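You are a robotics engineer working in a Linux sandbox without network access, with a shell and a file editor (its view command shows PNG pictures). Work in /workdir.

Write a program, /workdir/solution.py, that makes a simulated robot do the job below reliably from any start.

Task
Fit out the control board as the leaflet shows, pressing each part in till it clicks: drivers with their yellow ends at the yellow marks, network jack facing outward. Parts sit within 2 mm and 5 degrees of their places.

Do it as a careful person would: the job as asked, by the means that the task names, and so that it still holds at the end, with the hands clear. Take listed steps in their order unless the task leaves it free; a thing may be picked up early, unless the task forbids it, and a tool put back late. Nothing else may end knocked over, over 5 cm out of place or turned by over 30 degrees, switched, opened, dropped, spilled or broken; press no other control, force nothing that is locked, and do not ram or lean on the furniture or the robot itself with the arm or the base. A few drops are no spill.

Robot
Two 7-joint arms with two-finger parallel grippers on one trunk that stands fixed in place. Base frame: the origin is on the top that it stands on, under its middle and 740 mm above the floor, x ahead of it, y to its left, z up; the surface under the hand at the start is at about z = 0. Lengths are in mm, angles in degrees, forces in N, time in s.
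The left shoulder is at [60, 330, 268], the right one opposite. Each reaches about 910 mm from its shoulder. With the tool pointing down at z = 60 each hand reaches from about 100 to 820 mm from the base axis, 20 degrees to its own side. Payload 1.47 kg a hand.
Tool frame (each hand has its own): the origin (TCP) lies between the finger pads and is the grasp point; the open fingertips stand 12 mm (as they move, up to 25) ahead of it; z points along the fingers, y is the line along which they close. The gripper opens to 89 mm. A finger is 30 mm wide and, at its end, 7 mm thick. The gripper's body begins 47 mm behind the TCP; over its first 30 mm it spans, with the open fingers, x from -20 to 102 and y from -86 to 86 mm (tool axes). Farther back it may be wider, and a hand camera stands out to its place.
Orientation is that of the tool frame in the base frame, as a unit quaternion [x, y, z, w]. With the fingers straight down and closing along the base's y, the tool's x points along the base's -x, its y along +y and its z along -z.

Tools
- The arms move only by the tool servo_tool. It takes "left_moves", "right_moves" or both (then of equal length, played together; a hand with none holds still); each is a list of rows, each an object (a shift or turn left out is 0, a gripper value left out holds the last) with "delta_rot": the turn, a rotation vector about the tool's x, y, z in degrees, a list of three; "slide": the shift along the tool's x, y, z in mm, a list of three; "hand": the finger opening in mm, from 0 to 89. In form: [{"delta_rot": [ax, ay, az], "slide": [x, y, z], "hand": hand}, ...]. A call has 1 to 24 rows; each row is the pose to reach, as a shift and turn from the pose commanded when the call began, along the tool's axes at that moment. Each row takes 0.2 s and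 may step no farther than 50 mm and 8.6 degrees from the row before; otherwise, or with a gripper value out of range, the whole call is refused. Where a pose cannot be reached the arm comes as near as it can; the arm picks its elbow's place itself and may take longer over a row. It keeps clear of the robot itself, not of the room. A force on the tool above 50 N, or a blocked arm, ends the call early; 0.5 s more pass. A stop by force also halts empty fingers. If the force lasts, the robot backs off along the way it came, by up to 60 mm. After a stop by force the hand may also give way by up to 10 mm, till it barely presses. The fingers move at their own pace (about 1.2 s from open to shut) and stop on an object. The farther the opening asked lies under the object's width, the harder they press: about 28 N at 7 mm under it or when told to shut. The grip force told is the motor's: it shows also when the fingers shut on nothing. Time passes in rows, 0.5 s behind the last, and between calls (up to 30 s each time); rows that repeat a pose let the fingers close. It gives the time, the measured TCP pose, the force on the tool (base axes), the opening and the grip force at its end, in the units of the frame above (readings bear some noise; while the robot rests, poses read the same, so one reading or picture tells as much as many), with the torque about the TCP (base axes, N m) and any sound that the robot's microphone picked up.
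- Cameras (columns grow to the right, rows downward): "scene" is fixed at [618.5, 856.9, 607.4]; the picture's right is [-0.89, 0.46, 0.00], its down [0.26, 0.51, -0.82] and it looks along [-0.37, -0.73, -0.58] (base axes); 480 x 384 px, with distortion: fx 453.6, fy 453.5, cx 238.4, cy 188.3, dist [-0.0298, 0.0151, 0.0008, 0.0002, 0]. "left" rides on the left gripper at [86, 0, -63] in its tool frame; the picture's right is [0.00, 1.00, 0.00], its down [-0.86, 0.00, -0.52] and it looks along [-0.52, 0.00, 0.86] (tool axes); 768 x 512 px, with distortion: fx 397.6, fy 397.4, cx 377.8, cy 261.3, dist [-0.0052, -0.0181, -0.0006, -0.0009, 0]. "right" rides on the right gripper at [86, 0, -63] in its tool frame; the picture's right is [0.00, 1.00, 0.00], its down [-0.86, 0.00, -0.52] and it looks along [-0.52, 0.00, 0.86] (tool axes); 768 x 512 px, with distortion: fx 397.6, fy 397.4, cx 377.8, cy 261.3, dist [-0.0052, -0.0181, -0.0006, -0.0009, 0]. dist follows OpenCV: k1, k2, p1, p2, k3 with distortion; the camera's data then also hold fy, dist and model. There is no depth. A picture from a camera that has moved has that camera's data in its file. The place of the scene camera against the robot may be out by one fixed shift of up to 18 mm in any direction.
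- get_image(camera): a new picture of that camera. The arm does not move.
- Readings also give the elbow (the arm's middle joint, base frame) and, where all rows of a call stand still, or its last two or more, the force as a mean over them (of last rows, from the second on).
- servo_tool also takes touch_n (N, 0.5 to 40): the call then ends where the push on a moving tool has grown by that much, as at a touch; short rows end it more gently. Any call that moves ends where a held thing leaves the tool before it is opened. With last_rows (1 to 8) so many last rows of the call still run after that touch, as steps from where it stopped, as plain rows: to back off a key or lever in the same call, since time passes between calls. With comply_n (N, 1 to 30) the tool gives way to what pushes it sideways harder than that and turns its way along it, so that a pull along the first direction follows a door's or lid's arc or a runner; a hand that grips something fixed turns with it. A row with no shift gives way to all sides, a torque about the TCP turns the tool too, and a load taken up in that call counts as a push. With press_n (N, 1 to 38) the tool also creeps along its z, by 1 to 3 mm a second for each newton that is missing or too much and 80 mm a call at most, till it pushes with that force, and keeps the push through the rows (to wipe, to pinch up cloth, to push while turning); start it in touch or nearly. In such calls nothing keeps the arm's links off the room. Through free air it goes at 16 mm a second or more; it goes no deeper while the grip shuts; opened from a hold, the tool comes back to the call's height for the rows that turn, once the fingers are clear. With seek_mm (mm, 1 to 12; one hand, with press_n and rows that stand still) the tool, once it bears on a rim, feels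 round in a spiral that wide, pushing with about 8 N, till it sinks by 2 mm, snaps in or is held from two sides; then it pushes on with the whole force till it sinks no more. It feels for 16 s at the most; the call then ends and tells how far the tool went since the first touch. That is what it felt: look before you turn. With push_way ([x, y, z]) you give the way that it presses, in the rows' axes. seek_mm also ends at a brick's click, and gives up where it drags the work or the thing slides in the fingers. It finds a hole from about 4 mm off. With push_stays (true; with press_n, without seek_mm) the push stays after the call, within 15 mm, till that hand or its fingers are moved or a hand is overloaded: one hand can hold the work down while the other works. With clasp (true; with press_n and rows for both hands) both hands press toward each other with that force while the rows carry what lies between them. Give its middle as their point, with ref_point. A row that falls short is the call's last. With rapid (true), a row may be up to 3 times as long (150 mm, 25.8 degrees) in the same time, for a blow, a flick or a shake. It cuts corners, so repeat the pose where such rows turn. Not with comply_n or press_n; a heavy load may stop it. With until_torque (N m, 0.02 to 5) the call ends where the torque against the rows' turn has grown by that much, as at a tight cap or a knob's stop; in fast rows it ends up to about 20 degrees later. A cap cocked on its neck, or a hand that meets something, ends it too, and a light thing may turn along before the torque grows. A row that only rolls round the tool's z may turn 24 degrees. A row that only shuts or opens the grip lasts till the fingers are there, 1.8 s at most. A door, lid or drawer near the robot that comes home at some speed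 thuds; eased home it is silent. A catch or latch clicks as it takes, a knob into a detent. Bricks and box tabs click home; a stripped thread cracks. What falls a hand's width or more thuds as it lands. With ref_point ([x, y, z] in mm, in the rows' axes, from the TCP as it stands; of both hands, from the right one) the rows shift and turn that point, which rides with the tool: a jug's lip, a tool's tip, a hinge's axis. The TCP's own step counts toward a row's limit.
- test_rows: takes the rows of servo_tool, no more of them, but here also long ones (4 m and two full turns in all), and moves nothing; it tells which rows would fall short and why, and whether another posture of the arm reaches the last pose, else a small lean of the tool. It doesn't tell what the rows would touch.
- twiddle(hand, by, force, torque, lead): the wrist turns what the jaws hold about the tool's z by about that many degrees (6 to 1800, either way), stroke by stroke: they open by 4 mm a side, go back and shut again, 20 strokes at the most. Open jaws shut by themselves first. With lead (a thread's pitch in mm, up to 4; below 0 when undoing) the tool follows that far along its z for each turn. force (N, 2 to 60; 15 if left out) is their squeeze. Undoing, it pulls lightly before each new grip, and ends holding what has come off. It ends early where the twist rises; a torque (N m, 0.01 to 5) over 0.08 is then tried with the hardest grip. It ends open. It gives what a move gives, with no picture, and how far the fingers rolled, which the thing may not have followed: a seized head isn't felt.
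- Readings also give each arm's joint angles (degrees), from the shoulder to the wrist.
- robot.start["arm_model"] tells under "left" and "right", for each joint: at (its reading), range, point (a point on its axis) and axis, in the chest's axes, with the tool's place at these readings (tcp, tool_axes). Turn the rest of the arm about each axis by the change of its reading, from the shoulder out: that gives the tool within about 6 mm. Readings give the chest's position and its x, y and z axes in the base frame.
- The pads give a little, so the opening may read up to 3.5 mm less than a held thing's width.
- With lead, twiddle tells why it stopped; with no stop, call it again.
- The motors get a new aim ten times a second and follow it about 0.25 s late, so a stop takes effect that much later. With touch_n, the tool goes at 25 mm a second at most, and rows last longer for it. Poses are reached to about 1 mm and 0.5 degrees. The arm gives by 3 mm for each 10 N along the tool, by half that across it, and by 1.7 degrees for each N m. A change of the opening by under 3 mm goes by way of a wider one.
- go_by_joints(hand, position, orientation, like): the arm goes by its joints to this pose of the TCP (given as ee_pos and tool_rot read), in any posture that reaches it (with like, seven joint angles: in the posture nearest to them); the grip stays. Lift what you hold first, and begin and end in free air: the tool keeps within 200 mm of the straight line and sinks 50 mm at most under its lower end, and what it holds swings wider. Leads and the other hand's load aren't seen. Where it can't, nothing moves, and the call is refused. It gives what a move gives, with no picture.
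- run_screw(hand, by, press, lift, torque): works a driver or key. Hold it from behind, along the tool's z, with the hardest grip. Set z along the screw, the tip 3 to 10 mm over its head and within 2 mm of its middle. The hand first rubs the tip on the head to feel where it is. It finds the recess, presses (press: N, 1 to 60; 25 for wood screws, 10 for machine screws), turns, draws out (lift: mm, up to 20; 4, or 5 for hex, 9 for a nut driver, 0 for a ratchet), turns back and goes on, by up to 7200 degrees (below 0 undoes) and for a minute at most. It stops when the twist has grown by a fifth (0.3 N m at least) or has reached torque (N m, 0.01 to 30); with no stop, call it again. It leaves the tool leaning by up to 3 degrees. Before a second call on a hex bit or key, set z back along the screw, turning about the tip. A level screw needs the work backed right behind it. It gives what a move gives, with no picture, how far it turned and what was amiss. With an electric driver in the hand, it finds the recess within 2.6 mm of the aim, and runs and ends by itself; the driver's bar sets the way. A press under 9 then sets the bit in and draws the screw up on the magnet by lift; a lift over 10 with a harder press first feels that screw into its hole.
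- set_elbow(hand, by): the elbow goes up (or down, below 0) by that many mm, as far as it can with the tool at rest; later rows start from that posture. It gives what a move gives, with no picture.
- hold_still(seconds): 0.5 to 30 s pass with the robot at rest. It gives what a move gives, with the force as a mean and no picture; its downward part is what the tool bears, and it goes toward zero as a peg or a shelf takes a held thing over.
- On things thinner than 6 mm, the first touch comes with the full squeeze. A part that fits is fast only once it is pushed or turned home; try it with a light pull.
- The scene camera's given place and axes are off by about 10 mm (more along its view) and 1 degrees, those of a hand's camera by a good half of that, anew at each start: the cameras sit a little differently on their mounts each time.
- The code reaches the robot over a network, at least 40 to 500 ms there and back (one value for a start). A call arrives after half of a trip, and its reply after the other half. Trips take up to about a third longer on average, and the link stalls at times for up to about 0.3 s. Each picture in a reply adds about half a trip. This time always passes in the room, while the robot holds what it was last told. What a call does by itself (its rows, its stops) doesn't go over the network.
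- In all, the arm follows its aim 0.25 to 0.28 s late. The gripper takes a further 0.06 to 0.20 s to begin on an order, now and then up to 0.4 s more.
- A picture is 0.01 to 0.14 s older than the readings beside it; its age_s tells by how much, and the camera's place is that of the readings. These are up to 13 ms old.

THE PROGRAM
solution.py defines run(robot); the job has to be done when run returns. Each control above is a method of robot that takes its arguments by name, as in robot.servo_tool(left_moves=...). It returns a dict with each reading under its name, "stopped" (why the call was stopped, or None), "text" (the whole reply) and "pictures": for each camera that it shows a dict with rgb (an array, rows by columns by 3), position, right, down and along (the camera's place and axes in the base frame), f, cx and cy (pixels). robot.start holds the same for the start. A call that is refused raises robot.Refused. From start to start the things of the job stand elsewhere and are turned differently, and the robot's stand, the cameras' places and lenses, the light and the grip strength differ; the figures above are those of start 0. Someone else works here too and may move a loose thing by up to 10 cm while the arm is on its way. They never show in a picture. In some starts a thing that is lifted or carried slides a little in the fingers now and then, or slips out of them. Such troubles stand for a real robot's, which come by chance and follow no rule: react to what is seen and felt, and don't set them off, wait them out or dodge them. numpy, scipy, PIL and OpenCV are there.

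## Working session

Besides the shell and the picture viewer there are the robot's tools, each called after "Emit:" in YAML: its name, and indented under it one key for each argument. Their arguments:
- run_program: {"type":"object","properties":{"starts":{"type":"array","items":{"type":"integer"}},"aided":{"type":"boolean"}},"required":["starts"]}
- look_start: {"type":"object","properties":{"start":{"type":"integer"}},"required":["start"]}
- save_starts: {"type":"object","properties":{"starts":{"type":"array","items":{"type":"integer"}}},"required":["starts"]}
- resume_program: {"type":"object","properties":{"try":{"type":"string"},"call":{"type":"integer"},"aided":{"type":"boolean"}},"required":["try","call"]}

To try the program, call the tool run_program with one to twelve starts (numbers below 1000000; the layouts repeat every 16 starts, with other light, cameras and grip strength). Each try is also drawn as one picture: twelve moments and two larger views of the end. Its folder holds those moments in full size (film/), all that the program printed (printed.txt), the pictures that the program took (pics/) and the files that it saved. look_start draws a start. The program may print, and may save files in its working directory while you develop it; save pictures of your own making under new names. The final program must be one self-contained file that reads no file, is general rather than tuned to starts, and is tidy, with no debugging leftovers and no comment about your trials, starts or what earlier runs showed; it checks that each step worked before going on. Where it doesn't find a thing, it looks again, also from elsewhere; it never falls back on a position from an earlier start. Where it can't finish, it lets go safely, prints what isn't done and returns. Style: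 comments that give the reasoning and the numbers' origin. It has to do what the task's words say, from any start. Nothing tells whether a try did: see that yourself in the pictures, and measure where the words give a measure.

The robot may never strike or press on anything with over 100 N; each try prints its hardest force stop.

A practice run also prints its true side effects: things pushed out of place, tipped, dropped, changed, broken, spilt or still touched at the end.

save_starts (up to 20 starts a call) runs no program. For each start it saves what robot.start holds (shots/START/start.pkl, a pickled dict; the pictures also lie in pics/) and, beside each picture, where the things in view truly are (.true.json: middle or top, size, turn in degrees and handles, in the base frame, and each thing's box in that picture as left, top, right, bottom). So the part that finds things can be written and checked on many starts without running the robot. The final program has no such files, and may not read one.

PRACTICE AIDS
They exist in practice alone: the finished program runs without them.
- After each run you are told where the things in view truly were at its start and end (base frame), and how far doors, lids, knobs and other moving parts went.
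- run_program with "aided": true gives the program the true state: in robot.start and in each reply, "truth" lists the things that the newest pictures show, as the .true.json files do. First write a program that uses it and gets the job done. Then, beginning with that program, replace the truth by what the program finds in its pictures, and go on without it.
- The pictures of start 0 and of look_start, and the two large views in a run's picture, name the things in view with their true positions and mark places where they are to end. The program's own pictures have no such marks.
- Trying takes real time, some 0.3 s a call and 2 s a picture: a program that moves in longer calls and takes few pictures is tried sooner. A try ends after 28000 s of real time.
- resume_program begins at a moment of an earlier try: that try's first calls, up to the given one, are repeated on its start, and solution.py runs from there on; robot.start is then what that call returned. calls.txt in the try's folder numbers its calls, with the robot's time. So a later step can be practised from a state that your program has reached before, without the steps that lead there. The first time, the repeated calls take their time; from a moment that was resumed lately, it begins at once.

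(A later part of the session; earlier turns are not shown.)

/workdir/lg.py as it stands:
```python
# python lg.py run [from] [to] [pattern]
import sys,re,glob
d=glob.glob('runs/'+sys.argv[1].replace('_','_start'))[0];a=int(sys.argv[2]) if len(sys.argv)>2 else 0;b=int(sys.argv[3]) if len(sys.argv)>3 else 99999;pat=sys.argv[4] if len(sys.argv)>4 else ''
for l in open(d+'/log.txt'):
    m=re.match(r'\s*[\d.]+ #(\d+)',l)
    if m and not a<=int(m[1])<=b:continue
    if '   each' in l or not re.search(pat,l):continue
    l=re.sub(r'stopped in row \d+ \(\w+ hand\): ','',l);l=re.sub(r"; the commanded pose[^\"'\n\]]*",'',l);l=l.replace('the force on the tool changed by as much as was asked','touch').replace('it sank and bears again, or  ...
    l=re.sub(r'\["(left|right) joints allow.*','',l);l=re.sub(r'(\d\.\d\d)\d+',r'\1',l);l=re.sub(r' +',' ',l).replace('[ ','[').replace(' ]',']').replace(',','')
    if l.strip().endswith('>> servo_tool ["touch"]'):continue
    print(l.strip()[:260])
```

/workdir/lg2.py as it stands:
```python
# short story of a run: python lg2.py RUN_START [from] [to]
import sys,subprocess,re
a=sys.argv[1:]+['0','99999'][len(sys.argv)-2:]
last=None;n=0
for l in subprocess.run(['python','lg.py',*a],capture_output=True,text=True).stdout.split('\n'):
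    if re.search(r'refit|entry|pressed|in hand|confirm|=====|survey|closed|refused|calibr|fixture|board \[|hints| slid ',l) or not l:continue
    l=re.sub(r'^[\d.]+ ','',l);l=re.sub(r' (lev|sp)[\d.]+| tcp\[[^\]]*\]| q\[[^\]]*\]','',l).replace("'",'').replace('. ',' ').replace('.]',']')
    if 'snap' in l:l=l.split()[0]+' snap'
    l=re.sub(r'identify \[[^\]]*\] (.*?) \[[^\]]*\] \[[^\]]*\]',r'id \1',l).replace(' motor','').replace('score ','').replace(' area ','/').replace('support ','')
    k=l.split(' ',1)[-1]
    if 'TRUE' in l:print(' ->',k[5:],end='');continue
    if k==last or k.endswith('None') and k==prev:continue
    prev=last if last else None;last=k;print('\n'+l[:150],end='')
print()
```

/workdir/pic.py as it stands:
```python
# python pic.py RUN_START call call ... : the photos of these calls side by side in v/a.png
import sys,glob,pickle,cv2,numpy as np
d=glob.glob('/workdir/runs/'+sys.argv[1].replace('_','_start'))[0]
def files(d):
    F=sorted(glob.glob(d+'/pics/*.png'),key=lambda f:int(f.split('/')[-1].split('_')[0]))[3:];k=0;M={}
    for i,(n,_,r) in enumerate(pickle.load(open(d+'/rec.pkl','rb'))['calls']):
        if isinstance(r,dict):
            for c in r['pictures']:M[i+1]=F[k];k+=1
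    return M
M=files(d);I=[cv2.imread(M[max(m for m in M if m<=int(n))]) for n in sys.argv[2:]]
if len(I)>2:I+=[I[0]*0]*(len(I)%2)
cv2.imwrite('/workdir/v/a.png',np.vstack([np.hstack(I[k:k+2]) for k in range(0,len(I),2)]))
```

```bash
cd /workdir && python lg2.py 032_55 400 520 | cut -c1-260 | head -40; sed -n 1,144p src/models.py
```

```text
#422 snap
#431 id fuse cover 1686/2374 0.66 -> found fuse cover [188.0 -103.0 13.0] off 0.6 tilt 0/0 yaw 129/-51
#431 plan fuse cover (2.4 l c0.7 w27.5 a420 b13.5 tilt0  l c1.7 w27.5 a420 b13.5 tilt0 )
#442 STRESS drop fuse cover [-78.68 -47.18 47.59]
#443 TROUBLE the fuse cover slipped out
#447 nothing at [305.01 238.17 30.6]
#451 id fuse cover 2091/2356 0.85 -> found fuse cover [350.0 382.0 14.0] off 0.8 tilt 90/90 yaw 42/43
#451 plan fuse cover (4.9 l c0.9 w35.6 a319 b12.7 tilt7  r c1.7 w27.5 a420 b13.5 tilt0 )
#482 >> servo_tool [the right tool went since the first touch: [0.7 -0.5 -0.4]]
#496 >> servo_tool [the right tool went since the first touch: [0.4 -1.0 -0.1]]
#505 >> servo_tool [the right tool went since the first touch: [1.1 -0.9 0.0]]
#508 TROUBLE the fuse cover does not click in
#518 id fuse cover 446/2382 0.64 -> found fuse cover [410.0 105.0 13.0] off 1.1 tilt 180/180 yaw 90/90
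#518 plan fuse cover None
#518 shift fuse cover r c0.7 w35.6 a385 b13.7 tilt0 r c0.0 w35.6 a385 b13.7 tilt0
from g import *

# ---------------------------------------------------------------------------------------------------------------------
# The things of the job. Their sizes are measured from close photos, to about 0.3 mm for the parts and sockets.
# ---------------------------------------------------------------------------------------------------------------------

MATERIALS = (UNKNOWN, TABLE, PCB, PLATE, BLACK, RACK, SHINY, MIRROR,
             PAPER, SMOKE, YELLOW, GREEN, NAVY, BLUE, SKY, RED) = range(16)


def box(material, x, y, width, length, z0, z1, sharp=True):
    """A piece of a shape; `sharp` tells whether its edges show well enough to be fitted."""
    return material, sharp, block(x - width / 2, x + width / 2, y - length / 2, y + length / 2, z0, z1)


class Shape:
    """A thing made of boxes; `step` is the spacing of the samples by which it is compared with photos."""

    def __init__(self, boxes, step):
        self.material, self.sharp, self.solids = (np.array(column) for column in zip(*boxes))
        self.step = step
        self.lo, self.hi = self.solids[:, :3] - self.solids[:, 12:15], self.solids[:, :3] + self.solids[:, 12:15]
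        self.corners = np.concatenate([np.where(pick, self.hi, self.lo) for pick in product((0, 1), repeat=3)])
        self.bulk = block(*np.c_[self.lo.min(0), self.hi.max(0)].ravel())
        self.middle, self.radius = self.bulk[:3], np.linalg.norm(self.bulk[12:15])

    @staticmethod
    def spaced(lo, hi, step):
        """The middles and the length of equal pieces about a step long."""
        n = max(1, round((hi - lo) / step))
        return lo + (np.arange(n) + 0.5) * (hi - lo) / n, (hi - lo) / n

    @cached_property
    def edges(self):
        """Pieces of the edges: their middles and half their run."""
        middles, halves = [], []
        for lo, hi in zip(self.lo[self.sharp], self.hi[self.sharp]):
            for axis in np.flatnonzero(hi - lo > 2):
                places, length = self.spaced(lo[axis], hi[axis], self.step)
                for place, pick in product(places, product((0, 1), repeat=2)):
                    middles.append(np.where(np.insert(pick, axis, 0), hi, lo))
                    middles[-1][axis] = place
                    halves.append(np.eye(3)[axis] * length / 2)
        # Where two boxes share an edge, to within half a millimetre, it counts once.
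        _, first = np.unique(np.round(np.array(middles) * 2.1), axis=0, return_index=True)
        return np.array(middles)[first], np.array(halves)[first]

    @cached_property
    def skin(self):
        """Patches of the outer surface: their middles, their normals (as long as their area) and their materials."""
        patches = []
        for lo, hi, material in zip(self.lo, self.hi, self.material):
            for axis, side in product(range(3), (-1, 1)):
                (first, a), (second, b) = (self.spaced(lo[k], hi[k], 0.7 * self.step) for k in range(3) if k != axis)
                level = (hi if side > 0 else lo)[axis] + 0.02 * side
                patches += [(*np.insert(place, axis, level), *np.eye(3)[axis] * side * a * b, material)
                            for place in product(first, second) if a * b > 0.5]
        patches = np.array(patches)
        buried = ((patches[:, None, :3] > self.lo) & (patches[:, None, :3] < self.hi)).all(2).any(1)
        patches = patches[~buried & (patches[:, 6] != UNKNOWN)]
        return patches[:, :3], patches[:, 3:6], patches[:, 6].astype(int)


# A part's origin is under its middle, at the tips of its pins, and in its seat its axes are the board's. The end
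# that the task speaks of (a driver's yellow end, the jack's mouth, a terminal's wire holes) faces -y.

def driver(colour):
    """Circuit board, yellow end, heat sink with five fins, and two headers with their pins."""
    return Shape([box(SHINY, 0, 0, 15.3, 20.4, 8.5, 10), box(YELLOW, 0, -7.85, 13.9, 4.3, 10, 14),
                  box(colour, 0, 2.65, 14, 14.1, 10, 11.5, False)]
                 + [box(colour, x, 2.65, 1.2, 14.1, 10, 21.7) for x in np.linspace(-6.4, 6.4, 5)]
                 + [box(BLACK, x, 0, 2.5, 20.4, 6, 8.5, False) for x in (-6.35, 6.35)]
                 + [box(UNKNOWN, x, 0, 0.7, 18.4, 0, 6, False) for x in (-6.35, 6.35)], 3.5)


def fuse(colour):
    """Body, head and two blades."""
    return Shape([box(colour, 0, 0, 4, 18.4, 6.7, 17), box(colour, 0, 0, 4.7, 19, 17, 19)]
                 + [box(SHINY, 0, y, 0.8, 5.2, 0, 6.7) for y in (-4.65, 4.65)], 2.6)


# Circuit board, jack (whose walls mirror their surroundings) with its black back, and two headers with their pins.
NETWORK = Shape([box(NAVY, 0, 0, 24, 26, 8.5, 10), box(MIRROR, 0, -2.5, 15.7, 20.9, 10, 23.4),
                 box(BLACK, 0, 7.9, 12, 0.2, 12, 20.8)]
                + [box(BLACK, x, 0, 2.5, 15.3, 6, 8.5, False) for x in (-10, 10)]
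                + [box(UNKNOWN, x, 0, 0.7, 13.4, 0, 6, False) for x in (-10, 10)], 3.5)
# Body, plug, two wire holes and two screws.
TERMINAL = Shape([box(GREEN, 0, 0, 15.8, 12.7, 7.8, 21.6), box(GREEN, 0, -0.2, 14.4, 7, 0, 7.8)]
                 + [box(BLACK, x, -6, 4, 0.8, 10.6, 15.4) for x in (-3.8, 3.8)]
                 + [box(SHINY, x, 1, 3.8, 3.8, 21, 21.9) for x in (-3.8, 3.8)], 3)
# The cover is found as a plain box; its roof and walls tell which side is up.
COVER = Shape([box(SMOKE, 0, 0, 35.6, 27.5, 0, 25.7)], 4.5)
HOLLOW_COVER = Shape([box(SMOKE, 0, 0, 35.6, 27.5, 24.2, 25.7)]
                     + [box(SMOKE, x, 0, 1.5, 27.5, 0, 25.7) for x in (-17.05, 17.05)]
                     + [box(SMOKE, 0, y, 35.6, 1.5, 0, 25.7) for y in (-13, 13)], 4.5)

# The board's origin is the middle of its PCB's top, this high over the bench; +y points to the row of drivers.
PCB_TOP = 15.6
BOARD = Shape([box(PCB, 0, 0, 175.6, 103.7, -1.6, 0), box(PLATE, 0, 0, 204, 116, -PCB_TOP, -8.4),
               box(BLACK, -58, -27.9, 30.7, 22.8, 0, 9.1),  # fuse holder
               box(BLACK, -8, -25.9, 25.5, 18, 0, 8.4),  # network socket
               box(BLACK, 65, 0, 14.2, 14.2, 0, 0.45)]  # processor
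              + [box(GREEN, x, -34, 19.8, 11.9, 0, 8.9) for x in (34, 64)]  # terminal sockets
              + [box(SHINY, x, y, 8, 8, 0, 10.5, False) for x in (62, 74) for y in (20, 33)]  # capacitors
              + [box(SHINY, x, y, 6, 6, 0, 2.5, False) for x in (-83, 83) for y in (-47, 47)]  # the PCB's screws
              + [box(SHINY, x, y, 7, 7, -8.4, -6, False) for x in (-95, 95) for y in (-48, 48)]  # the plate's screws
              + [piece for x in (-57, -27, 3, 33) for piece in (  # driver sockets, yellow marks and motor plugs
                  box(BLACK, x, 23.9, 17.9, 24, 0, 8.3), box(YELLOW, x, 9.6, 18.1, 4.1, 0, 0.1),
                  box(SHINY, x, 46.15, 12.5, 4.8, 0, 6.6))], 6)

# The leaflet (an A3 sheet) leans on an easel; it and the rack for the parts are only to be kept clear of.
SHEET = Shape([box(PAPER, 0, 0.5, 420, 1, 0, 297)], 24)
LEANING = Pose([0, -96, 5.4], turn([-29.6, 0, 0]))
EASEL = np.array([block(-211, 211, -97, 97, 0, 5), block(-211, 211, -40, 97, 0, 90), block(-211, 211, 10, 97, 0, 180)])
PARTS_RACK = Shape([box(RACK, 0, 0, 91.6, 95.6, 0, 12.8)], 12)
# The bench and the wall behind it, from the point under the board, which is screwed to the bench.
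BENCH, WALL = block(-560, 900, -370, 400, -100, 0), block(-900, 900, 400, 500, 0, 1500)
# The robot's middle post with its foot, in the base frame.
TRUNK = np.array([block(-15, 15, -15, 15, -30, 8, 36), block(-45, 42, -32, 32, 38, 88),
                  block(-105, 70, -28, 28, 86, 105), rod((-15, 0, 102), (-150, 0, 780), 25)])


class Kind:
    """A sort of part. `either_way`: it fits half a turn round as well. `twin`: a turn after which it looks almost
    the same but would not fit; `inner` is then the shape that tells the two apart."""

    def __init__(self, name, shape, either_way=False, twin=None, inner=None):
        self.name, self.shape, self.inner = name, shape, inner or shape
        self.turns = [Pose(), HALF_TURN] if either_way else [Pose()]
        self.twin = twin and Pose(shape.middle, turn(twin)) * Pose(-shape.middle)


BLUE_DRIVER, RED_DRIVER = Kind('blue driver', driver(BLUE)), Kind('red driver', driver(RED))
BLUE_FUSE, RED_FUSE = Kind('blue fuse', fuse(SKY), either_way=True), Kind('red fuse', fuse(RED), either_way=True)
NETWORK_MODULE = Kind('network module', NETWORK)
FUSE_COVER = Kind('fuse cover', COVER, either_way=True, twin=(180, 0, 0), inner=HOLLOW_COVER)
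TERMINAL_BLOCK = Kind('terminal block', TERMINAL, twin=(0, 0, 180))

# The leaflet's steps in their order, each with its part's seat in the board's frame: the middle of the socket, and
# the height of the pins' tips once they are home.
STEPS = [(BLUE_DRIVER, (-57, 24, 2.4)), (BLUE_DRIVER, (-27, 24, 2.4)), (BLUE_DRIVER, (3, 24, 2.4)),
         (RED_DRIVER, (33, 24, 2.4)), (NETWORK_MODULE, (-8, -26, 2.4)),
         (BLUE_FUSE, (-48, -28, 2.9)), (RED_FUSE, (-68, -28, 2.9)), (FUSE_COVER, (-58, -28, 0)),
         (TERMINAL_BLOCK, (34, -34, 1.4)), (TERMINAL_BLOCK, (64, -34, 1.4))]
```

```bash
cd /workdir && cat src/vision.py
```

```text
from edges import *

# ---------------------------------------------------------------------------------------------------------------------
# Colours, and the search for a shape's pose
# ---------------------------------------------------------------------------------------------------------------------

# Light and colour cast vary, so colours are taken relative to the bench top's. A tint is (red - green, blue - green)
# over the sum of the three; brightness is the log of the brightest. Glare and blur draw a tint toward grey, so each
# material covers a line from grey to its purest tint. The figures are sampled from photos of the things themselves:
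# purest tint, least share of it, fit of paler tints, spread about the line, darkest, brightest.
GREY = np.array([0.07, -0.03])
PALETTE = {UNKNOWN: ((0.07, -0.04), 0.0, 1.0, 0.025, -3.0, 1.5),
           TABLE: ((-0.008, 0.004), 0.78, 0.0, 0.010, -2.2, 0.6),
           PCB: ((-0.28, -0.23), 0.3, 0.85, 0.025, -2.0, 0.9),
           PLATE: ((0.102, -0.103), 0.3, 0.8, 0.022, -1.5, 0.9),
           BLACK: ((0.00, -0.10), 0.0, 1.0, 0.045, -3.0, -0.9),
           RACK: ((0.055, -0.022), 0.0, 1.0, 0.013, -2.0, -0.2),
           SHINY: ((0.07, -0.05), 0.0, 1.0, 0.035, -0.9, 1.5),
           MIRROR: ((-0.02, 0.11), 0.0, 1.0, 0.035, -1.5, -0.3),
           PAPER: ((0.03, -0.13), 0.0, 1.0, 0.035, -1.4, 0.9),
           SMOKE: ((0.022, -0.012), 0.25, 0.7, 0.011, -0.9, 0.5),
           YELLOW: ((0.21, -0.27), 0.4, 0.4, 0.045, -0.7, 0.9),
           GREEN: ((-0.32, -0.32), 0.4, 0.3, 0.028, -1.8, 0.6),
           NAVY: ((-0.05, 0.27), 0.2, 0.5, 0.020, -1.5, 0.1),
           BLUE: ((-0.12, 0.33), 0.35, 0.4, 0.035, -1.3, 0.1),
           SKY: ((-0.19, 0.14), 0.5, 0.4, 0.060, -1.6, 0.7),
           RED: ((0.65, -0.03), 0.25, 0.4, 0.035, -1.4, 0.7)}
TINTS, LIGHTS = np.linspace(-0.5, 0.75, 256), np.linspace(-3, 1.5, 46)
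USUAL_TABLE = np.array([115, 140, 165])  # the bench top's blue grey, until a photo shows enough of it


@cache
def fitness():
    """Tables of how well (0 to 1) each tint and each brightness fits each material."""
    tints = np.stack(np.meshgrid(TINTS, TINTS, indexing='ij'), -1).reshape(-1, 2) - GREY
    by_tint, by_light = [], []
    for material in MATERIALS:
        purest, least, glare, spread, darkest, brightest = PALETTE[material]
        way = purest - GREY
        share = tints @ way / (way @ way)
        offs = (np.linalg.norm(tints - np.clip(share, lowest, 1)[:, None] * way, axis=1) for lowest in (least, 0))
        pure, pale = (1 / (1 + (off / spread) ** 4) for off in offs)
        by_tint.append(np.maximum(pure, glare * pale))
        by_light.append(0.25 + 0.75 / (1 + ((LIGHTS - np.clip(LIGHTS, darkest, brightest)) / 0.25) ** 2))
    return np.float32(by_tint), np.float32(by_light)


def as_seen(material, upward):
    """Polished metal mirrors the bench, but the ceiling where its normal points up."""
    return np.where((material == MIRROR) & (upward > 0.6), SHINY, material)


def rung(values, ladder):
    return np.clip((values - ladder[0]) / (ladder[1] - ladder[0]) + 0.5, 0, len(ladder) - 1).astype(np.int32)


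def table_colour(rgb, otherwise):
    """The bench top's colour in a picture; it is the only large blue grey surface about."""
    pixels = rgb[::4, ::4].reshape(-1, 3) + 1.0
    red, green, blue = pixels.T
    bluish = (blue > 1.17 * red) & (blue < 1.7 * red) & (green > 1.05 * red) & (blue > 0.98 * green)
    pixels = pixels[bluish & (blue < 250) & (green > 50)]
    if len(pixels) < 0.08 * len(red):
        return otherwise
    return np.median(pixels / pixels[:, 1:2], axis=0) * np.median(pixels[:, 1])


@cache
def ray_grid(lens, width, height):
    """A ray for each two by two pixels."""
    return np.float32(undistort(lens, np.stack(np.meshgrid(np.arange(0.5, width, 2), np.arange(0.5, height, 2)), -1)))


class Photo(View):
    """A view with its colours worked out. `robot` holds the robot's solids as they stood."""

    def __init__(self, picture, mount, table, robot):
        super().__init__(picture, mount)
        self.table, self.robot = np.float32(table), robot

    @property
    def tones(self):
        return self.rgb.astype(np.float32)

    @cached_property
    def colours(self):
        """Each pixel's places in the tables of fitness. The 0.03 keeps the grain from tinting black."""
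        red, green, blue = cv2.split(cv2.GaussianBlur(self.tones, (0, 0), 0.7) / self.table + 0.03)
        total = red + green + blue
        tint = rung((red - green) / total, TINTS) * len(TINTS) + rung((blue - green) / total, TINTS)
        light = rung(np.log(np.maximum(np.maximum(red, green), blue)), LIGHTS)
        return tint.astype(np.uint16), light.astype(np.uint8)

    def fits(self, material, where=np.s_[:, :]):
        (by_tint, by_light), (tint, light) = fitness(), self.colours
        return by_tint[material, tint[where]] * by_light[material, light[where]]

    def stands_out(self):
        """Pixels whose tint differs from that of their surroundings, as a sheen or a shadow on the bench does not."""
        around = cv2.medianBlur(np.ascontiguousarray(self.rgb[4::8, 4::8]), 17)
        around = cv2.resize(around, self.rgb.shape[1::-1]) / self.table + 0.03
        here = cv2.GaussianBlur(self.tones, (0, 0), 1.0) / self.table + 0.03
        return np.abs(here / here.sum(2, keepdims=True) - around / around.sum(2, keepdims=True)).sum(2) > 0.07

    def contrast(self, y, x):
        """How sharply the colour changes at the rim of a patch of pixels."""
        lo, hi = np.maximum([y.min() - 8, x.min() - 8], 0), (y.max() + 9, x.max() + 9)
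        tones = np.log(self.rgb[lo[0]:hi[0], lo[1]:hi[1]] + np.float32(15))
        patch = np.zeros(tones.shape[:2], np.uint8)
        patch[y - lo[0], x - lo[1]] = 1
        rim = cv2.morphologyEx(patch, cv2.MORPH_GRADIENT, np.ones((3, 3))) > 0
        step = cv2.morphologyEx(cv2.GaussianBlur(tones, (0, 0), 1.0), cv2.MORPH_GRADIENT, np.ones((5, 5)))
        return np.median(np.linalg.norm(step[rim], axis=1))

    @cached_property
    def lines(self):
        """The way that lines run at each pixel, as cosine and sine of twice their angle; zero where there are none."""
        tones = cv2.GaussianBlur(np.sqrt(self.tones), (0, 0), 0.7)
        gx, gy = (cv2.Sobel(tones, -1, *order, scale=1 / 8) for order in ((1, 0), (0, 1)))
        xx, yy, xy = (cv2.transform(a * b, np.ones((1, 3))) for a, b in ((gx, gx), (gy, gy), (gx, gy)))
        lines = np.dstack([yy - xx, -2 * xy]) / (xx + yy + 0.02)[..., None]
        return cv2.GaussianBlur(lines, (0, 0), 0.8).astype(np.float16)


class Look:
    """A photo with what is known to be in it: each pixel's solid, material and depth, and how well its colour fits."""

    def __init__(self, photo, solids, materials, owners):
        self.photo, self.solids = photo, np.vstack([solids, photo.robot])
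        height, width = photo.rgb.shape[:2]
        rays = ray_grid(photo.lens, width, height) @ np.float32(photo.pose.R.T)
        depth, which, face = cast(self.solids, photo.pose.p, rays)
        unknown = len(photo.robot) + 1  # the robot's solids, and last the void
        material = np.r_[materials, [UNKNOWN] * unknown][which]
        material = as_seen(material, np.abs(self.solids[which, 5 + 3 * face])).astype(np.uint8)
        self.which, self.material, self.depth = (a.reshape(height // 2, width // 2).repeat(2, 0).repeat(2, 1)
                                                 for a in (which.astype(np.int16), material, np.float32(depth)))
        self.owners, self.fit = owners + [None] * unknown, photo.fits(self.material)

    def covered_by(self, things):
        return np.array([owner in things for owner in self.owners])[self.which]

    def shows(self, point):
        """Whether a part at that point (10 mm round it, 25 mm deep) would be in plain view."""
        points = point + 10 * np.array([[0, 0, 0], [1, 0, 0], [-1, 0, 0], [0, 1, 0], [0, -1, 0]])
        pixels = self.photo.project(points)
        if not self.photo.inside(pixels, 10).all():
            return False
        x, y = pixels.astype(int).T
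        return (self.depth[y, x] > np.linalg.norm(points - self.photo.pose.p, axis=1) - 25).all()


@cache
def sight_lines(shape):
    """200 evenly spread directions, and for each the samples of skin and edges that the shape itself doesn't hide."""
    k = np.arange(200) + 0.5
    z, angle = 1 - k / 100, k * np.pi * (1 + 5 ** 0.5)
    directions = np.c_[np.sqrt(1 - z * z) * np.cos(angle), np.sqrt(1 - z * z) * np.sin(angle), z]
    points, open_to = np.vstack([shape.skin[0], shape.edges[0]]), []
    for eye in shape.middle + directions * 10 * shape.radius:
        far = np.linalg.norm(points - eye, axis=1)
        open_to.append(cast(shape.solids[shape.material != UNKNOWN], eye, unit(points - eye))[0] > far - 0.3)
    return directions, np.array(open_to)


def rate(shape, looks, R, p):
    """The score and the area in view, both in mm2, of the shape with each of the axes R and middles p.

    The score counts the area whose colour the shape explains better than what lies behind it, and the edges that
    run along lines of the photo.
    """
    directions, open_to = sight_lines(shape)
    (patches, normals, material), (middles, halves) = shape.skin, shape.edges
    # Many poses at once get an even share of the samples: 80000 in all, but 150 each at least.
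    share = min(1.0, max(80000 / len(R), 150) / open_to.shape[1])
    chosen = np.flatnonzero(np.arange(open_to.shape[1]) * 0.618034 % 1 < share)
    points = np.float32(np.vstack([patches, middles]) - shape.middle)
    score, seen = np.zeros(len(R)), np.zeros(len(R))
    for look in looks:
        photo = look.photo
        eye = np.einsum('nij,ni->nj', R, photo.pose.p - p)
        n, k = np.nonzero(open_to[(eye @ directions.T).argmax(1)][:, chosen])
        world = (points[chosen] @ np.float32(R).transpose(0, 2, 1))[n, k] + p[n]
        k, pixels = chosen[k], photo.project(world)
        x, y = np.clip(pixels + 0.5, 0, photo.last).astype(int).T
        sight = eye[n] - points[k]
        far = np.sqrt(np.einsum('ij,ij->i', sight, sight))
        shows = photo.inside(pixels) & (look.depth[y, x] > far - 2)

        i = np.flatnonzero(shows & (k < len(patches)))
        area = np.maximum(np.einsum('ij,ij->i', sight[i], normals[k[i]]), 0) / far[i]
        fit = photo.fits(as_seen(material[k[i]], (R[:, 2] @ unit(normals).T)[n[i], k[i]]), (y[i], x[i]))
        score += np.bincount(n[i], area * (fit - look.fit[y[i], x[i]]), len(R))
        seen += np.bincount(n[i], area, len(R))

        # An edge counts as a strip a third of a step wide; the 0.3 makes an edge with no line under it a loss.
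        i = np.flatnonzero(shows & (k >= len(patches)))
        half = np.einsum('nij,nj->ni', R[n[i]], halves[k[i] - len(patches)])
        dx, dy = (photo.project(world[i] + half) - pixels[i]).T
        lines, length = photo.lines[y[i], x[i]], np.hypot(dx, dy) + 1e-6
        along = (lines[:, 0] * (dx * dx - dy * dy) + lines[:, 1] * 2 * dx * dy) / length ** 2
        score += np.bincount(n[i], shape.step / 3 * 2 * length * far[i] / photo.lens[0] * (along - 0.3), len(R))
    return score / share, seen / share


def search(shape, looks, R, p, spread):
    """The best pose near the given ones: ever fewer of the best are shaken, by ever less than the spread."""
    chance, spread = np.random.default_rng(0), np.array(spread, float)
    score = rate(shape, looks, R, p)[0]
    for keep in (300, 120, 60, 30, 16, 8, 4):
        best = np.argsort(-score)[:keep]
        R, p, shakes = R[best], p[best], max(6, 150 // len(best))
        change = chance.normal(size=(len(best), shakes, 2, 3)) * spread.reshape(2, 3)
        change[:, 0] = 0
        R = (turn(change[:, :, 1].reshape(-1, 3)).reshape(len(best), shakes, 3, 3) @ R[:, None]).reshape(-1, 3, 3)
        p = (p[:, None] + change[:, :, 0]).reshape(-1, 3)
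        score = rate(shape, looks, R, p)[0]
        best = score.reshape(-1, shakes).argmax(1) + shakes * np.arange(len(best))
        R, p, score, spread = R[best], p[best], score[best], spread * 0.75
    k = score.argmax()
    return Pose(p[k], R[k]) * Pose(-shape.middle)


def search_turns(shape, looks, R, pose, spread):
    """The same, from one place with several axes."""
    return search(shape, looks, R, np.tile(pose(shape.middle), (len(R), 1)), spread)


@cache
def rests(shape):
    """The ways to lie on a flat surface, as (axes, height of the middle): the hull's faces under the centre of mass."""
    volume = shape.solids[:, 12:15].prod(1)
    centre = volume @ shape.solids[:, :3] / volume.sum()
    planes = np.unique(ConvexHull(shape.corners).equations.round(4), axis=0)
    ways = []
    for normal, offset in zip(planes[:, :3], planes[:, 3]):
        foot = centre - (centre @ normal + offset) * normal
        if (planes[:, :3] @ foot + planes[:, 3]).max() < 0.02:
            ways.append((Rotation.align_vectors([-UP], [normal])[0].as_matrix(), -(shape.middle @ normal + offset)))
    return ways


def laid(shape, R):
    """The way of lying that is nearest to these axes."""
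    lying, height = max(rests(shape), key=lambda way: way[0][2] @ R[2])
    return Rotation.align_vectors([UP], [R @ lying[2]])[0].as_matrix() @ R, height


class Match:
    """A pose after the fit of its edges, with the share of them that was found (support), its score and its area."""

    def __init__(self, shape, looks, pose, slack, reaches=(3, 2, 1.5)):
        self.pose, self.support, self.information = fit_edges(shape, pose, looks, slack, reaches)
        self.score, self.area = (a[0] for a in rate(shape, looks, self.pose.R[None], self.pose(shape.middle)[None]))


# Slack in x, y, z and in the turns about them: for a part flat on the bench, flat on something else, or leaning.
FLAT, LEVEL, FREE = (3, 3, 0.15, 0.05, 0.05, 8), (3, 3, 3, 1.5, 1.5, 8), (3, 3, 3, 8, 8, 8)
QUARTER_TURNS = Rotation.create_group('O').as_matrix()


def locate(shape, looks, spot):
    """The best match near a spot. Boxy parts look much alike after quarter turns, so all 24 are compared."""
    chance = np.random.default_rng(1)
    R = np.array([yaw @ lying for lying, _ in rests(shape) for yaw in yaws(range(0, 360, 6))])
    pose = search(shape, looks, R, spot + chance.normal(size=(len(R), 3)), (2.5, 2.5, 2.5, 0, 0, 9))
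    middle = pose(shape.middle)
    R, heights = map(np.array, zip(*(laid(shape, R) for R in pose.R @ QUARTER_TURNS)))
    on_bench = middle[2] < laid(shape, pose.R)[1] + 4  # the lowest thing to lie on, the plate, is 7 mm high
    p = np.tile(middle, (len(R), 1))
    if on_bench:
        p[:, 2] = heights
    pose = search(shape, looks, R, p, (1.5, 1.5, 0 if on_bench else 1.5, 0, 0, 4))
    lying = Match(shape, looks, pose, FLAT if on_bench else LEVEL)
    if lying.support > 0.72 and lying.score > 0.7 * lying.area > 0:
        return lying
    # It may lean on something. A free fit always does a little better, so it has to win clearly.
    R = Rotation.random(1200, chance).as_matrix()
    pose = search(shape, looks, R, middle + chance.normal(size=(len(R), 3)), (2, 2, 2, 10, 10, 10))
    leaning = Match(shape, looks, search_turns(shape, looks, pose.R @ QUARTER_TURNS, pose, (1, 1, 1, 4, 4, 4)), FREE)
    rise = leaning.pose(shape.middle)[2] - lying.pose(shape.middle)[2]
    differs = np.linalg.norm(leaning.pose.since(lying.pose)[3:]) > 5 or abs(rise) > 2
    better = leaning.score > 1.08 * lying.score and leaning.support > lying.support + 0.1
    return leaning if differs and better else lying


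def unevenness(shape, looks, pose):
    """The area in mm2 whose brightness is out of line with the rest of its face (fully so at half as much again)."""
    total, solids = 0.0, placed(shape.solids, pose)
    for look in looks:
        photo, corners = look.photo, look.photo.project(pose(shape.corners))
        lo, hi = np.clip([corners.min(0), corners.max(0)], 0, photo.last).astype(int)
        x, y = np.mgrid[lo[0]:hi[0] + 1, lo[1]:hi[1] + 1].reshape(2, -1)
        depth, which, face = cast(solids, photo.pose.p, photo.rays(np.c_[x, y]))
        label = np.where((which >= 0) & (depth < look.depth[y, x] + 2), shape.material[which] * 3 + face, -1)
        light = LIGHTS[photo.colours[1][y, x]]
        for region in (label == k for k in np.unique(label[label >= 0])):
            odd = np.minimum(np.abs(light[region] - np.median(light[region])) / 0.4, 1)
            total += odd @ (depth[region] / photo.lens[0]) ** 2
    return total


def right_way_round(kind, looks, pose):
    """Of a pose and its twin the one that explains the part's holes, which otherwise are blots on plain faces."""
    if not kind.twin:
        return pose
    options = [Match(kind.shape, looks, option, np.array(LEVEL) / 10) for option in (pose, pose * kind.twin)]
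    return max(options, key=lambda match: match.score - 2 * unevenness(kind.inner, looks, match.pose)).pose
#DEV
Match.__repr__=lambda self:'%s score %.0f area %.0f support %.2f' % (self.pose, self.score, self.area, self.support)
```

```bash
cd /workdir && python pic.py 032_55 449 451 && python lg.py 032_55 445 480 | cut -c1-220 | head -30; cat grab.py idv.py | head -70
```

```text
756.9 #447 nothing at [305.01 238.17 30.6]
762.3 #451 identify [348.51 381.97 14.58] fuse cover [340.7 391.1 13.7] [42.6 0. 90.] score 2091 area 2356 support 0.85
762.3 #451 TRUE found fuse cover [350.0 382.0 14.0] off 0.8 tilt 90/90 yaw 42/43
762.3 #451 plan fuse cover (4.9 'l c0.9 w35.6 a319 b12.7 lev7.5 sp5 tilt7 tcp[0. 25.3 16.] q[-7. -6. 0. 161. -11. 30. -45.] ' 'r c1.7 w27.5 a420 b13.5 lev0.2 sp5 tilt0 tcp[0. 0. 36.6] q[66. 35. 0. 98. -0. 47. 21.] ')
771.7 #453 confirm fuse cover [-0.49 0.57 -0.89 0.6 0.16 -0.38] off 0.25 score 924 area 1232 support 0.90
777.3 #456 closed left 35.7 35.6 [0.12 -0. -0.08] [0.6 -0.6 -0.1]
784.9 #460 TRUE in hand [-85.22 34.93 -25.44] tilt 90/23 yaw 42/-50
784.9 #461 refit [-0.21 -0.19 0.11 -0.02 0.28 -0.03] 889 1203 0.72
784.9 #462 refused [295.6 298.1 148.4] [130.1 2.5 157.] [37. 70. 0. -30. -23. -56. -42.]
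787.9 #464 refused [295.6 298.1 148.4] [130.1 2.5 157.] [22. 35. -3. -15. -11. -28. -21.]
796.8 #466 TRUE in hand [-0.07 0.47 -0.2] tilt 157/23 yaw -50/-50
796.8 #468 refit [-0.42 0.01 0.04 0.02 -0.16 0.05] 1103 2113 0.64
804.1 #472 closed right 27.7 27.5 [-0.29 -0. -0.09] [1.5 -1.1 0.4]
814.8 #476 TRUE in hand [-9.66 1.64 43.73] tilt 2/0 yaw -135/-135
814.8 #477 refit [-0.29 0.03 -0.26 0.26 -0.41 -0.17] -228 1071 0.76
# replays a try and pickles the arguments of each Scene.identify call: python grab.py RUN_START
import sys;sys.path[:0]=['/workdir/src','/workdir']
from replay import *
import job,copy
out=[];old=job.Scene.identify
def ident(self,photos,spot,kinds):
    solids,mat,_=self.contents()
    out.append(dict(n=R.n,photos=[dict(rgb=p.rgb,lens=p.lens,pose=p.pose,table=p.table,robot=p.robot,last=p.last) for p in photos],spot=spot,kinds=[k.name for k in kinds],solids=solids,mat=mat))
    return old(self,photos,spot,kinds)
job.Scene.identify=ident;job.log.sink=lambda *a:None
R=Replay('runs/'+sys.argv[1].replace('_','_start'))
try:job.run(R)
except End as e:print(e)
pickle.dump(out,open(f'v/id_{sys.argv[1]}.pkl','wb'));print(sys.argv[1],[o['n'] for o in out])
import sys;sys.path[:0]=['/workdir/src','/workdir']
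from dev import *
from job import *
KINDS={k.name:k for k,_ in STEPS}
def looks_of(o):
    L=[]
    for d in o['photos']:
        p=Photo.__new__(Photo);p.__dict__.update(d);L.append(Look(p,o['solids'],o['mat'],[None]*len(o['mat'])))
    return L
def crop(look,spot,shape=None,pose=None,r=50,z=3):
    ph=look.photo;c=ph.project(spot).round().astype(int);M=np.float32([[z,0,-(c[0]-r)*z+(z-1)/2],[0,z,-(c[1]-r)*z+(z-1)/2]])
    im=cv2.warpAffine(ph.rgb[...,::-1].copy(),M,(2*r*z,2*r*z),flags=cv2.INTER_CUBIC)
    if shape:
        k=visible_edges(ph,shape,pose,look.solids);m,h=shape.edges
        for a,b in zip(ph.project(pose(m[k]-.6*h[k])),ph.project(pose(m[k]+.6*h[k]))):cv2.line(im,(M@[*a,1]).astype(int),(M@[*b,1]).astype(int),(0,255,255),1)
    return im
```

View /workdir/v/a.png

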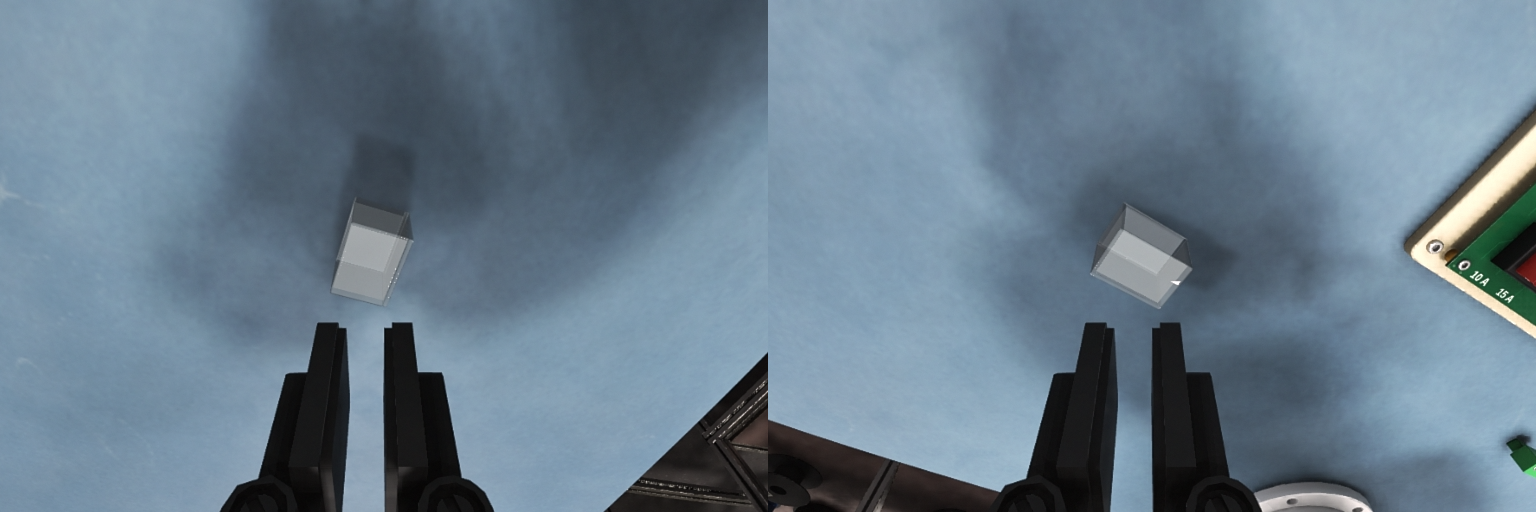

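```bash
cd /workdir && cp -r src src_032b 2>/dev/null; sed -n 1,30p src/g.py; cat mc.py tm.py
```

```text
"""Fits out the control board as its leaflet shows.

The hand cameras find the board and are calibrated on it. Loose parts show up as patches of colour, and each is
located by fitting a box model to two close photos. A planner chooses a hand and a grasp with room for the fingers
both where the part lies and in its seat; a part that lies badly is passed from hand to hand or moved to a better
place first. Each part is pressed in till it clicks and is then looked at. After any trouble the hands are freed,
the part is sought again and the step is repeated.

Lengths are in mm, forces in N and angles in degrees; only joint angles (q) are in radians.
"""
from collections import Counter, namedtuple
from contextlib import contextmanager, suppress
from functools import cache, cached_property
from itertools import cycle, islice, product, takewhile

import cv2
import numpy as np
from scipy.sparse.csgraph import dijkstra
from scipy.spatial import ConvexHull
from scipy.spatial.transform import Rotation


# ---------------------------------------------------------------------------------------------------------------------
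# Geometry
# ---------------------------------------------------------------------------------------------------------------------

UP = np.array([0.0, 0.0, 1.0])
NOTHING = np.zeros((0, 16))


# Monte Carlo: a part dropped near or on the board at its own step
from tp import *
def setup(step,s=9,sheet=None):
    J=world(s);sc=J.scene;sc.things=[]
    if sheet:sc.sheet=sheet
    for k,place in STEPS[:step]:
        t=Thing(k,sc.board*Pose(place));t.seated=True;sc.things.append(t)
    return J
def drop(J,kind,rng):
    sc=J.scene;sh=kind.shape;fine=sc.obstacles(fine=True)
    while True:
        R,h=rests(sh)[rng.integers(len(rests(sh)))]
        if abs(R[2]).max()<0.8:continue
        if kind in(BLUE_FUSE,RED_FUSE) and abs(R[2,0])<.9:continue
        xy=rng.uniform((-130,-85),(130,85));lvl=15.6 if (abs(xy)<(84,48)).all() else 7.2 if (abs(xy)<(98,54)).all() else 0
        p=sc.board([*xy,0]);p[2]=lvl+h+0.05
        P=Pose(p,turn([0,0,rng.uniform(0,360)])@R)*Pose(-sh.middle)
        if clearance(placed(sh.solids,P)[None],fine,1.0)[0]>0:return P
def level(sc,t):
    xy=sc.board.inv()(t.middle)[:2];lv=15.6 if (abs(xy)<(87.8,51.8)).all() and t.floor>15 else 7.2 if (abs(xy)<(102,58)).all() and t.floor>7 else 0
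    t.pose=t.pose.moved(UP*(lv+.05-t.floor))
    out=sc.board.R@(np.r_[np.sign(xy)*(abs(xy)/(102,58)==(abs(xy)/(102,58)).max()),0])
    for _ in range(40):
        if clearance(placed(t.shape.solids,t.pose)[None],placed(BOARD.solids[:2],sc.board),1.)[0]>0:break
        t.pose=t.pose.moved(out*.5)
def decide(J,t,seat):
    path=''
    for _ in range(5):
        picks=J.planner.picks(t)
        if J.planner.shifting(t) or (picks and J.planner.fitting(t,seat)):return path+'ok'
        h=J.planner.nudging(t)
        if not h:return path+'NONE'
        path+='d' if h.grasp.area else 'p';t.pose=t.pose.moved(h.way);level(J.scene,t)
    return path+'NONE'
if __name__=='__main__':
    log.sink=lambda *a:0
    for step in eval(sys.argv[1]):
        C=Counter();t0=time.time()
        for n in range(int(sys.argv[2])):
            rng=np.random.default_rng(step*1000+n);J=setup(step,[9,5,10,3][n%4]);k,place=STEPS[step]
            t=Thing(k,drop(J,k,rng));J.scene.things.append(t);b=J.scene.board.inv()*t.pose;r=decide(J,t,J.scene.board*Pose(place));C[r]+=1
            if 'NONE' in r:print('  ',step,n,r,k.name,b(k.shape.middle).round(),'up',b.R[2].round(1),'z',b.R[:,2].round(1),'end',J.scene.board.inv()(t.middle).round(),flush=True)
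        print(step,k.name,dict(C),'%.0fs'%(time.time()-t0),flush=True)
# offline: where do the hands meet, and how is the part carried before and after
from mc import *
log.sink=lambda *a:0
def cases():
    for s in range(16):
        J=world(s);sc=J.scene
        for k,place in STEPS:
            T=[t for t in sc.loose() if t.kind is k]
            if not T:continue
            seat=sc.board*Pose(place)
            if abs(T[0].pose.R[2,2]-1)>.1:yield 'L%d'%s,J,T[0],seat
            T[0].pose=seat;T[0].seated=True
    for n in range(int(sys.argv[1])):
        rng=np.random.default_rng(n);step=n%10;J=setup(step,[9,5,10,3][n%4]);k,place=STEPS[step]
        while True:
            P=drop(J,k,rng)
            if P.R[2,2]<.5:break
        if n%2:
            spots=J.planner.free_spots(J.scene.board.p,[])[:150];P=P.moved(np.r_[(spots[rng.integers(len(spots))]-P(k.shape.middle))[:2],-P(k.shape.corners)[:,2].min()])
        t=Thing(k,P);J.scene.things.append(t);yield 'D%d'%n,J,t,J.scene.board*Pose(place)
def way(arm,q0,q1,thing,grasp):
    arm.q,arm.load,arm.grasp,arm.opening=q0,thing,grasp,grasp.width;thing.held=True;arm.other.q=arm.other.parking
    try:
        c=[q0]+arm.route(q1);P=np.array([p.p for a,b in zip(c,c[1:]) for p in arm.chain.poses(np.linspace(a,b,12))])
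        return len(c)-1,int(P[:,2].max()),int(np.linalg.norm(np.diff(P,axis=0),axis=1).sum())
    except NoWay:return 9,999,999
    finally:arm.q,arm.load,thing.held=arm.parking,None,False
A=[];t0=time.time()
for name,J,t,seat in cases():
    p=J.planner.fitting(t,seat)
    if not p:print(name,t.kind.name,'none');continue
    if p.pick.arm is p.fitting.arm:continue
    c,qa,qb=next(J.planner.meetings(p.pick,p.fitting,t));g,k=p.pick.arm,p.fitting.arm
    a=way(g,g.chain.solve([(t.pose*p.pick.grasp.pose).moved(LIFT+p.pick.way)],p.pick.q)[0],qa,t,p.pick.grasp)
    b=way(k,qb,k.chain.solve([(p.fitting.place*p.fitting.grasp.pose).moved(LIFT)],p.fitting.q)[0],t,p.fitting.grasp)
    m=g.chain.poses(qa)[0].p;A.append([p.cost,c,*m,*a,*b,strain(qa)+strain(qb),p.pick.cost+p.fitting.cost])
    if len(sys.argv)>2 and max(a[1],b[1])>200:print(name,t.kind.name,g.side,'%.1f %.1f'%(p.cost,c),m.round(),a,b)
A=np.array(A);print(len(A),'mean',A.mean(0).round(1),'x<110:',(A[:,2]<110).sum(),'high:',(np.maximum(A[:,6],A[:,9])>200).sum(),'risky',(A[:,0]>9.5).sum(),'%.0fs'%(time.time()-t0))
```

```bash
cd /workdir && sed -n 30,217p src/g.py
```

```text
def unit(v):
    v = np.asarray(v, float)
    return v / np.linalg.norm(v, axis=-1, keepdims=True)


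def apart(a, b):
    """Distance as seen from above."""
    return np.linalg.norm((a - b)[..., :2], axis=-1)


def turn(vector):
    return Rotation.from_rotvec(vector, degrees=True).as_matrix()


def yaws(angles):
    return turn(np.asarray(angles)[:, None] * UP)


class Pose:
    """A place p with axes R. Multiplying chains poses; calling one maps points from its frame to the outer one."""

    def __init__(self, p=(0, 0, 0), R=np.eye(3)):
        self.p, self.R = np.array(p, float), np.array(R, float)

    def __mul__(self, other):
        return Pose(self.p + self.R @ other.p, self.R @ other.R)

    def __call__(self, points):
        return np.asarray(points, float) @ self.R.T + self.p

    def inv(self):
        return Pose(-self.R.T @ self.p, self.R.T)

    def moved(self, change):
        """After a shift (3 numbers), or a shift and a turn about its own origin (6), both in the outer axes."""
        return Pose(self.p + change[:3], turn(change[3:]) @ self.R if len(change) > 3 else self.R)

    def since(self, other):
        """The change that moves the other pose to this one."""
        return np.r_[self.p - other.p, Rotation.from_matrix(self.R @ other.R.T).as_rotvec(degrees=True)]


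HALF_TURN = Pose(R=turn([0, 0, 180]))


# Everything is modelled by solids: boxes grown by a radius. A solid is a row of 16 numbers: its middle (3), its axes
# (9), its half sizes (3) and the radius.

def block(x0, x1, y0, y1, z0, z1, radius=0.0):
    lo, hi = np.array([x0, y0, z0], float), np.array([x1, y1, z1], float)
    return np.r_[(lo + hi) / 2, np.eye(3).ravel(), np.abs(hi - lo) / 2, radius]


def rod(a, b, radius):
    a, b = np.asarray(a, float), np.asarray(b, float)
    return np.r_[(a + b) / 2, np.linalg.svd([b - a])[2].ravel(), np.linalg.norm(b - a) / 2, 0, 0, radius]


def carried(solids, R, p):
    """The solids in one frame, or in each of a stack of frames."""
    solids = np.asarray(solids, float).reshape(-1, 16)
    Rt = np.swapaxes(R, -1, -2)
    out = np.empty(Rt.shape[:-2] + solids.shape)
    out[..., :3] = solids[:, :3] @ Rt + np.asarray(p)[..., None, :]
    out[..., 3:12] = (solids[:, 3:12].reshape(-1, 3) @ Rt).reshape(out.shape[:-1] + (9,))
    out[..., 12:] = solids[:, 12:]
    return out


def placed(solids, pose):
    return carried(solids, pose.R, pose.p)


def shifted(solids, shifts):
    """A copy of the solids for each shift."""
    return solids + np.pad(shifts, ((0, 0), (0, 13)))[:, None]


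def tops(solids):
    return solids[:, 2] + (np.abs(solids[:, 5:12:3]) * solids[:, 12:15]).sum(1) + solids[:, 15]


def clearance(movers, others, enough=30.0):
    """For each set of movers its least gap to the others (one set for all, or one each), up to `enough`.

    The gap is the widest one along the axes that can separate two boxes, so it is never too large. It is negative
    where solids overlap.
    """
    if len(movers) > 150 and others.ndim == 2:  # in portions, to spare memory
        return np.concatenate([clearance(movers[k:k + 150], others, enough) for k in range(0, len(movers), 150)])
    others = np.broadcast_to(others, (len(movers),) + others.shape[-2:])
    # A ball round each mover weeds out the pairs that are far apart.
    size = np.linalg.norm(movers[..., 12:15], axis=-1) + movers[..., 15]
    offset = movers[:, :, None, :3] - others[:, None, :, :3]
    local = np.einsum('nmij,nkmj->nkmi', others[..., 3:12].reshape(others.shape[:2] + (3, 3)), offset)
    rough = np.linalg.norm(np.maximum(np.abs(local) - others[:, None, :, 12:15], 0), axis=-1)
    n, k, m = np.nonzero(rough - others[:, None, :, 15] - size[:, :, None] < enough)
    a, b, d = movers[n, k], others[n, m], offset[n, k, m]
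    A, B = a[:, 3:12].reshape(-1, 3, 3), b[:, 3:12].reshape(-1, 3, 3)
    # Face normals and crossed edges, and for the rounded corners the lines from each box to the other's middle.
    toward = np.einsum('pi,pij->pj', local[n, k, m] - np.clip(local[n, k, m], -b[:, 12:15], b[:, 12:15]), B)
    back = np.einsum('pij,pj->pi', A, d)
    back = np.einsum('pi,pij->pj', back - np.clip(back, -a[:, 12:15], a[:, 12:15]), A)
    crossed = np.cross(A[:, :, None], B[:, None]).reshape(-1, 9, 3)
    axes = np.concatenate([A, B, crossed, toward[:, None], back[:, None]], 1)
    length = np.linalg.norm(axes, axis=-1)
    room = (np.abs(axes @ d[:, :, None]) - np.abs(axes @ A.transpose(0, 2, 1)) @ a[:, 12:15, None]
            - np.abs(axes @ B.transpose(0, 2, 1)) @ b[:, 12:15, None])
    gap = np.where(length > 1e-4, room[..., 0] / np.maximum(length, 1e-4), -np.inf).max(1) - a[:, 15] - b[:, 15]
    least = np.full(len(movers), enough)
    np.minimum.at(least, n, gap)
    return least


def cast(solids, origin, rays):
    """For each ray the distance to the first solid that it meets, that solid (or -1) and the axis of its face."""
    depth, which, face = np.full(len(rays), np.inf), np.full(len(rays), -1), np.zeros(len(rays), int)
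    if not len(rays):
        return depth, which, face
    # A solid is tried only against the rays within the cone round it.
    to, half = solids[:, :3] - origin, solids[:, 12:15] + solids[:, 15:]
    far, size = np.linalg.norm(to, axis=1), np.linalg.norm(half, axis=1)
    cone = np.where(far > size, np.arcsin(np.minimum(size / far, 1)), np.pi)
    middle = unit(rays.sum(0))
    spread = np.arccos(np.clip((rays @ middle).min(), -1, 1))
    for k in np.flatnonzero(np.arccos(np.clip(to @ middle / far, -1, 1)) <= cone + spread):
        i = np.flatnonzero(rays @ to[k] >= far[k] * np.cos(cone[k]))
        axes = solids[k, 3:12].reshape(3, 3)
        pace = 1 / (axes @ rays[i].T + 1e-12)
        mid, reach = (axes @ to[k])[:, None] * pace, half[k, :, None] * np.abs(pace)
        enter = mid - reach
        near = enter.max(0)
        hit = (near < (mid + reach).min(0)) & (near > 0) & (near < depth[i])
        i = i[hit]
        depth[i], which[i], face[i] = near[hit], k, enter[:, hit].argmax(0)
    return depth, which, face


def hidden(points, eye, solids):
    return cast(solids, eye, unit(points - eye))[0] < np.linalg.norm(points - eye, axis=1) - 2


def undistort(lens, pixels):
    """The pixels' rays in the camera's axes."""
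    fx, fy, cx, cy, *dist = lens
    matrix = np.array([[fx, 0, cx], [0, fy, cy], [0, 0, 1]])
    flat = cv2.undistortPoints(np.asarray(pixels, float).reshape(-1, 1, 2), matrix, np.array(dist, float))
    return unit(np.c_[flat[:, 0], np.ones(len(flat))])


class View:
    """A picture and its camera, which sits off its told pose by `mount`."""

    def __init__(self, picture, mount=Pose()):
        self.rgb = picture['rgb']
        self.lens = (picture['f'], picture.get('fy', picture['f']), picture['cx'], picture['cy'],
                     *picture.get('dist', [0] * 5))
        axes = np.array([picture['right'], picture['down'], picture['along']]).T
        self.told = Pose(picture['position'], Rotation.from_matrix(axes).as_matrix())
        self.pose = self.told * mount
        self.last = np.array(self.rgb.shape[1::-1]) - 1

    def project(self, points):
        fx, fy, cx, cy, k1, k2, p1, p2, k3 = self.lens
        local = (np.asarray(points) - self.pose.p) @ self.pose.R
        z = np.maximum(local[..., 2], 1e-3)
        x, y = local[..., 0] / z, local[..., 1] / z
        r = np.minimum(x * x + y * y, 2.0)  # beyond the picture's corners the polynomial would fold back
        gain = 1 + r * (k1 + r * (k2 + r * k3)) + 2 * (p1 * y + p2 * x)
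        return np.stack([(x * gain + p2 * r) * fx + cx, (y * gain + p1 * r) * fy + cy], -1)

    def rays(self, pixels):
        return undistort(self.lens, pixels) @ self.pose.R.T

    def on_level(self, pixels, z):
        rays = self.rays(pixels)
        return self.pose.p + rays * ((z - self.pose.p[2]) / rays[:, 2])[:, None]

    def inside(self, pixels, margin=0):
        return ((pixels > margin) & (pixels < self.last - margin)).all(-1)
#DEV


def log(*a):
    log.sink(*a)
log.sink=print
Pose.__repr__=lambda self:'%s %s' % (np.round(self.p, 1), np.round(Rotation.from_matrix(self.R).as_euler('ZYX', degrees=True), 1))
```

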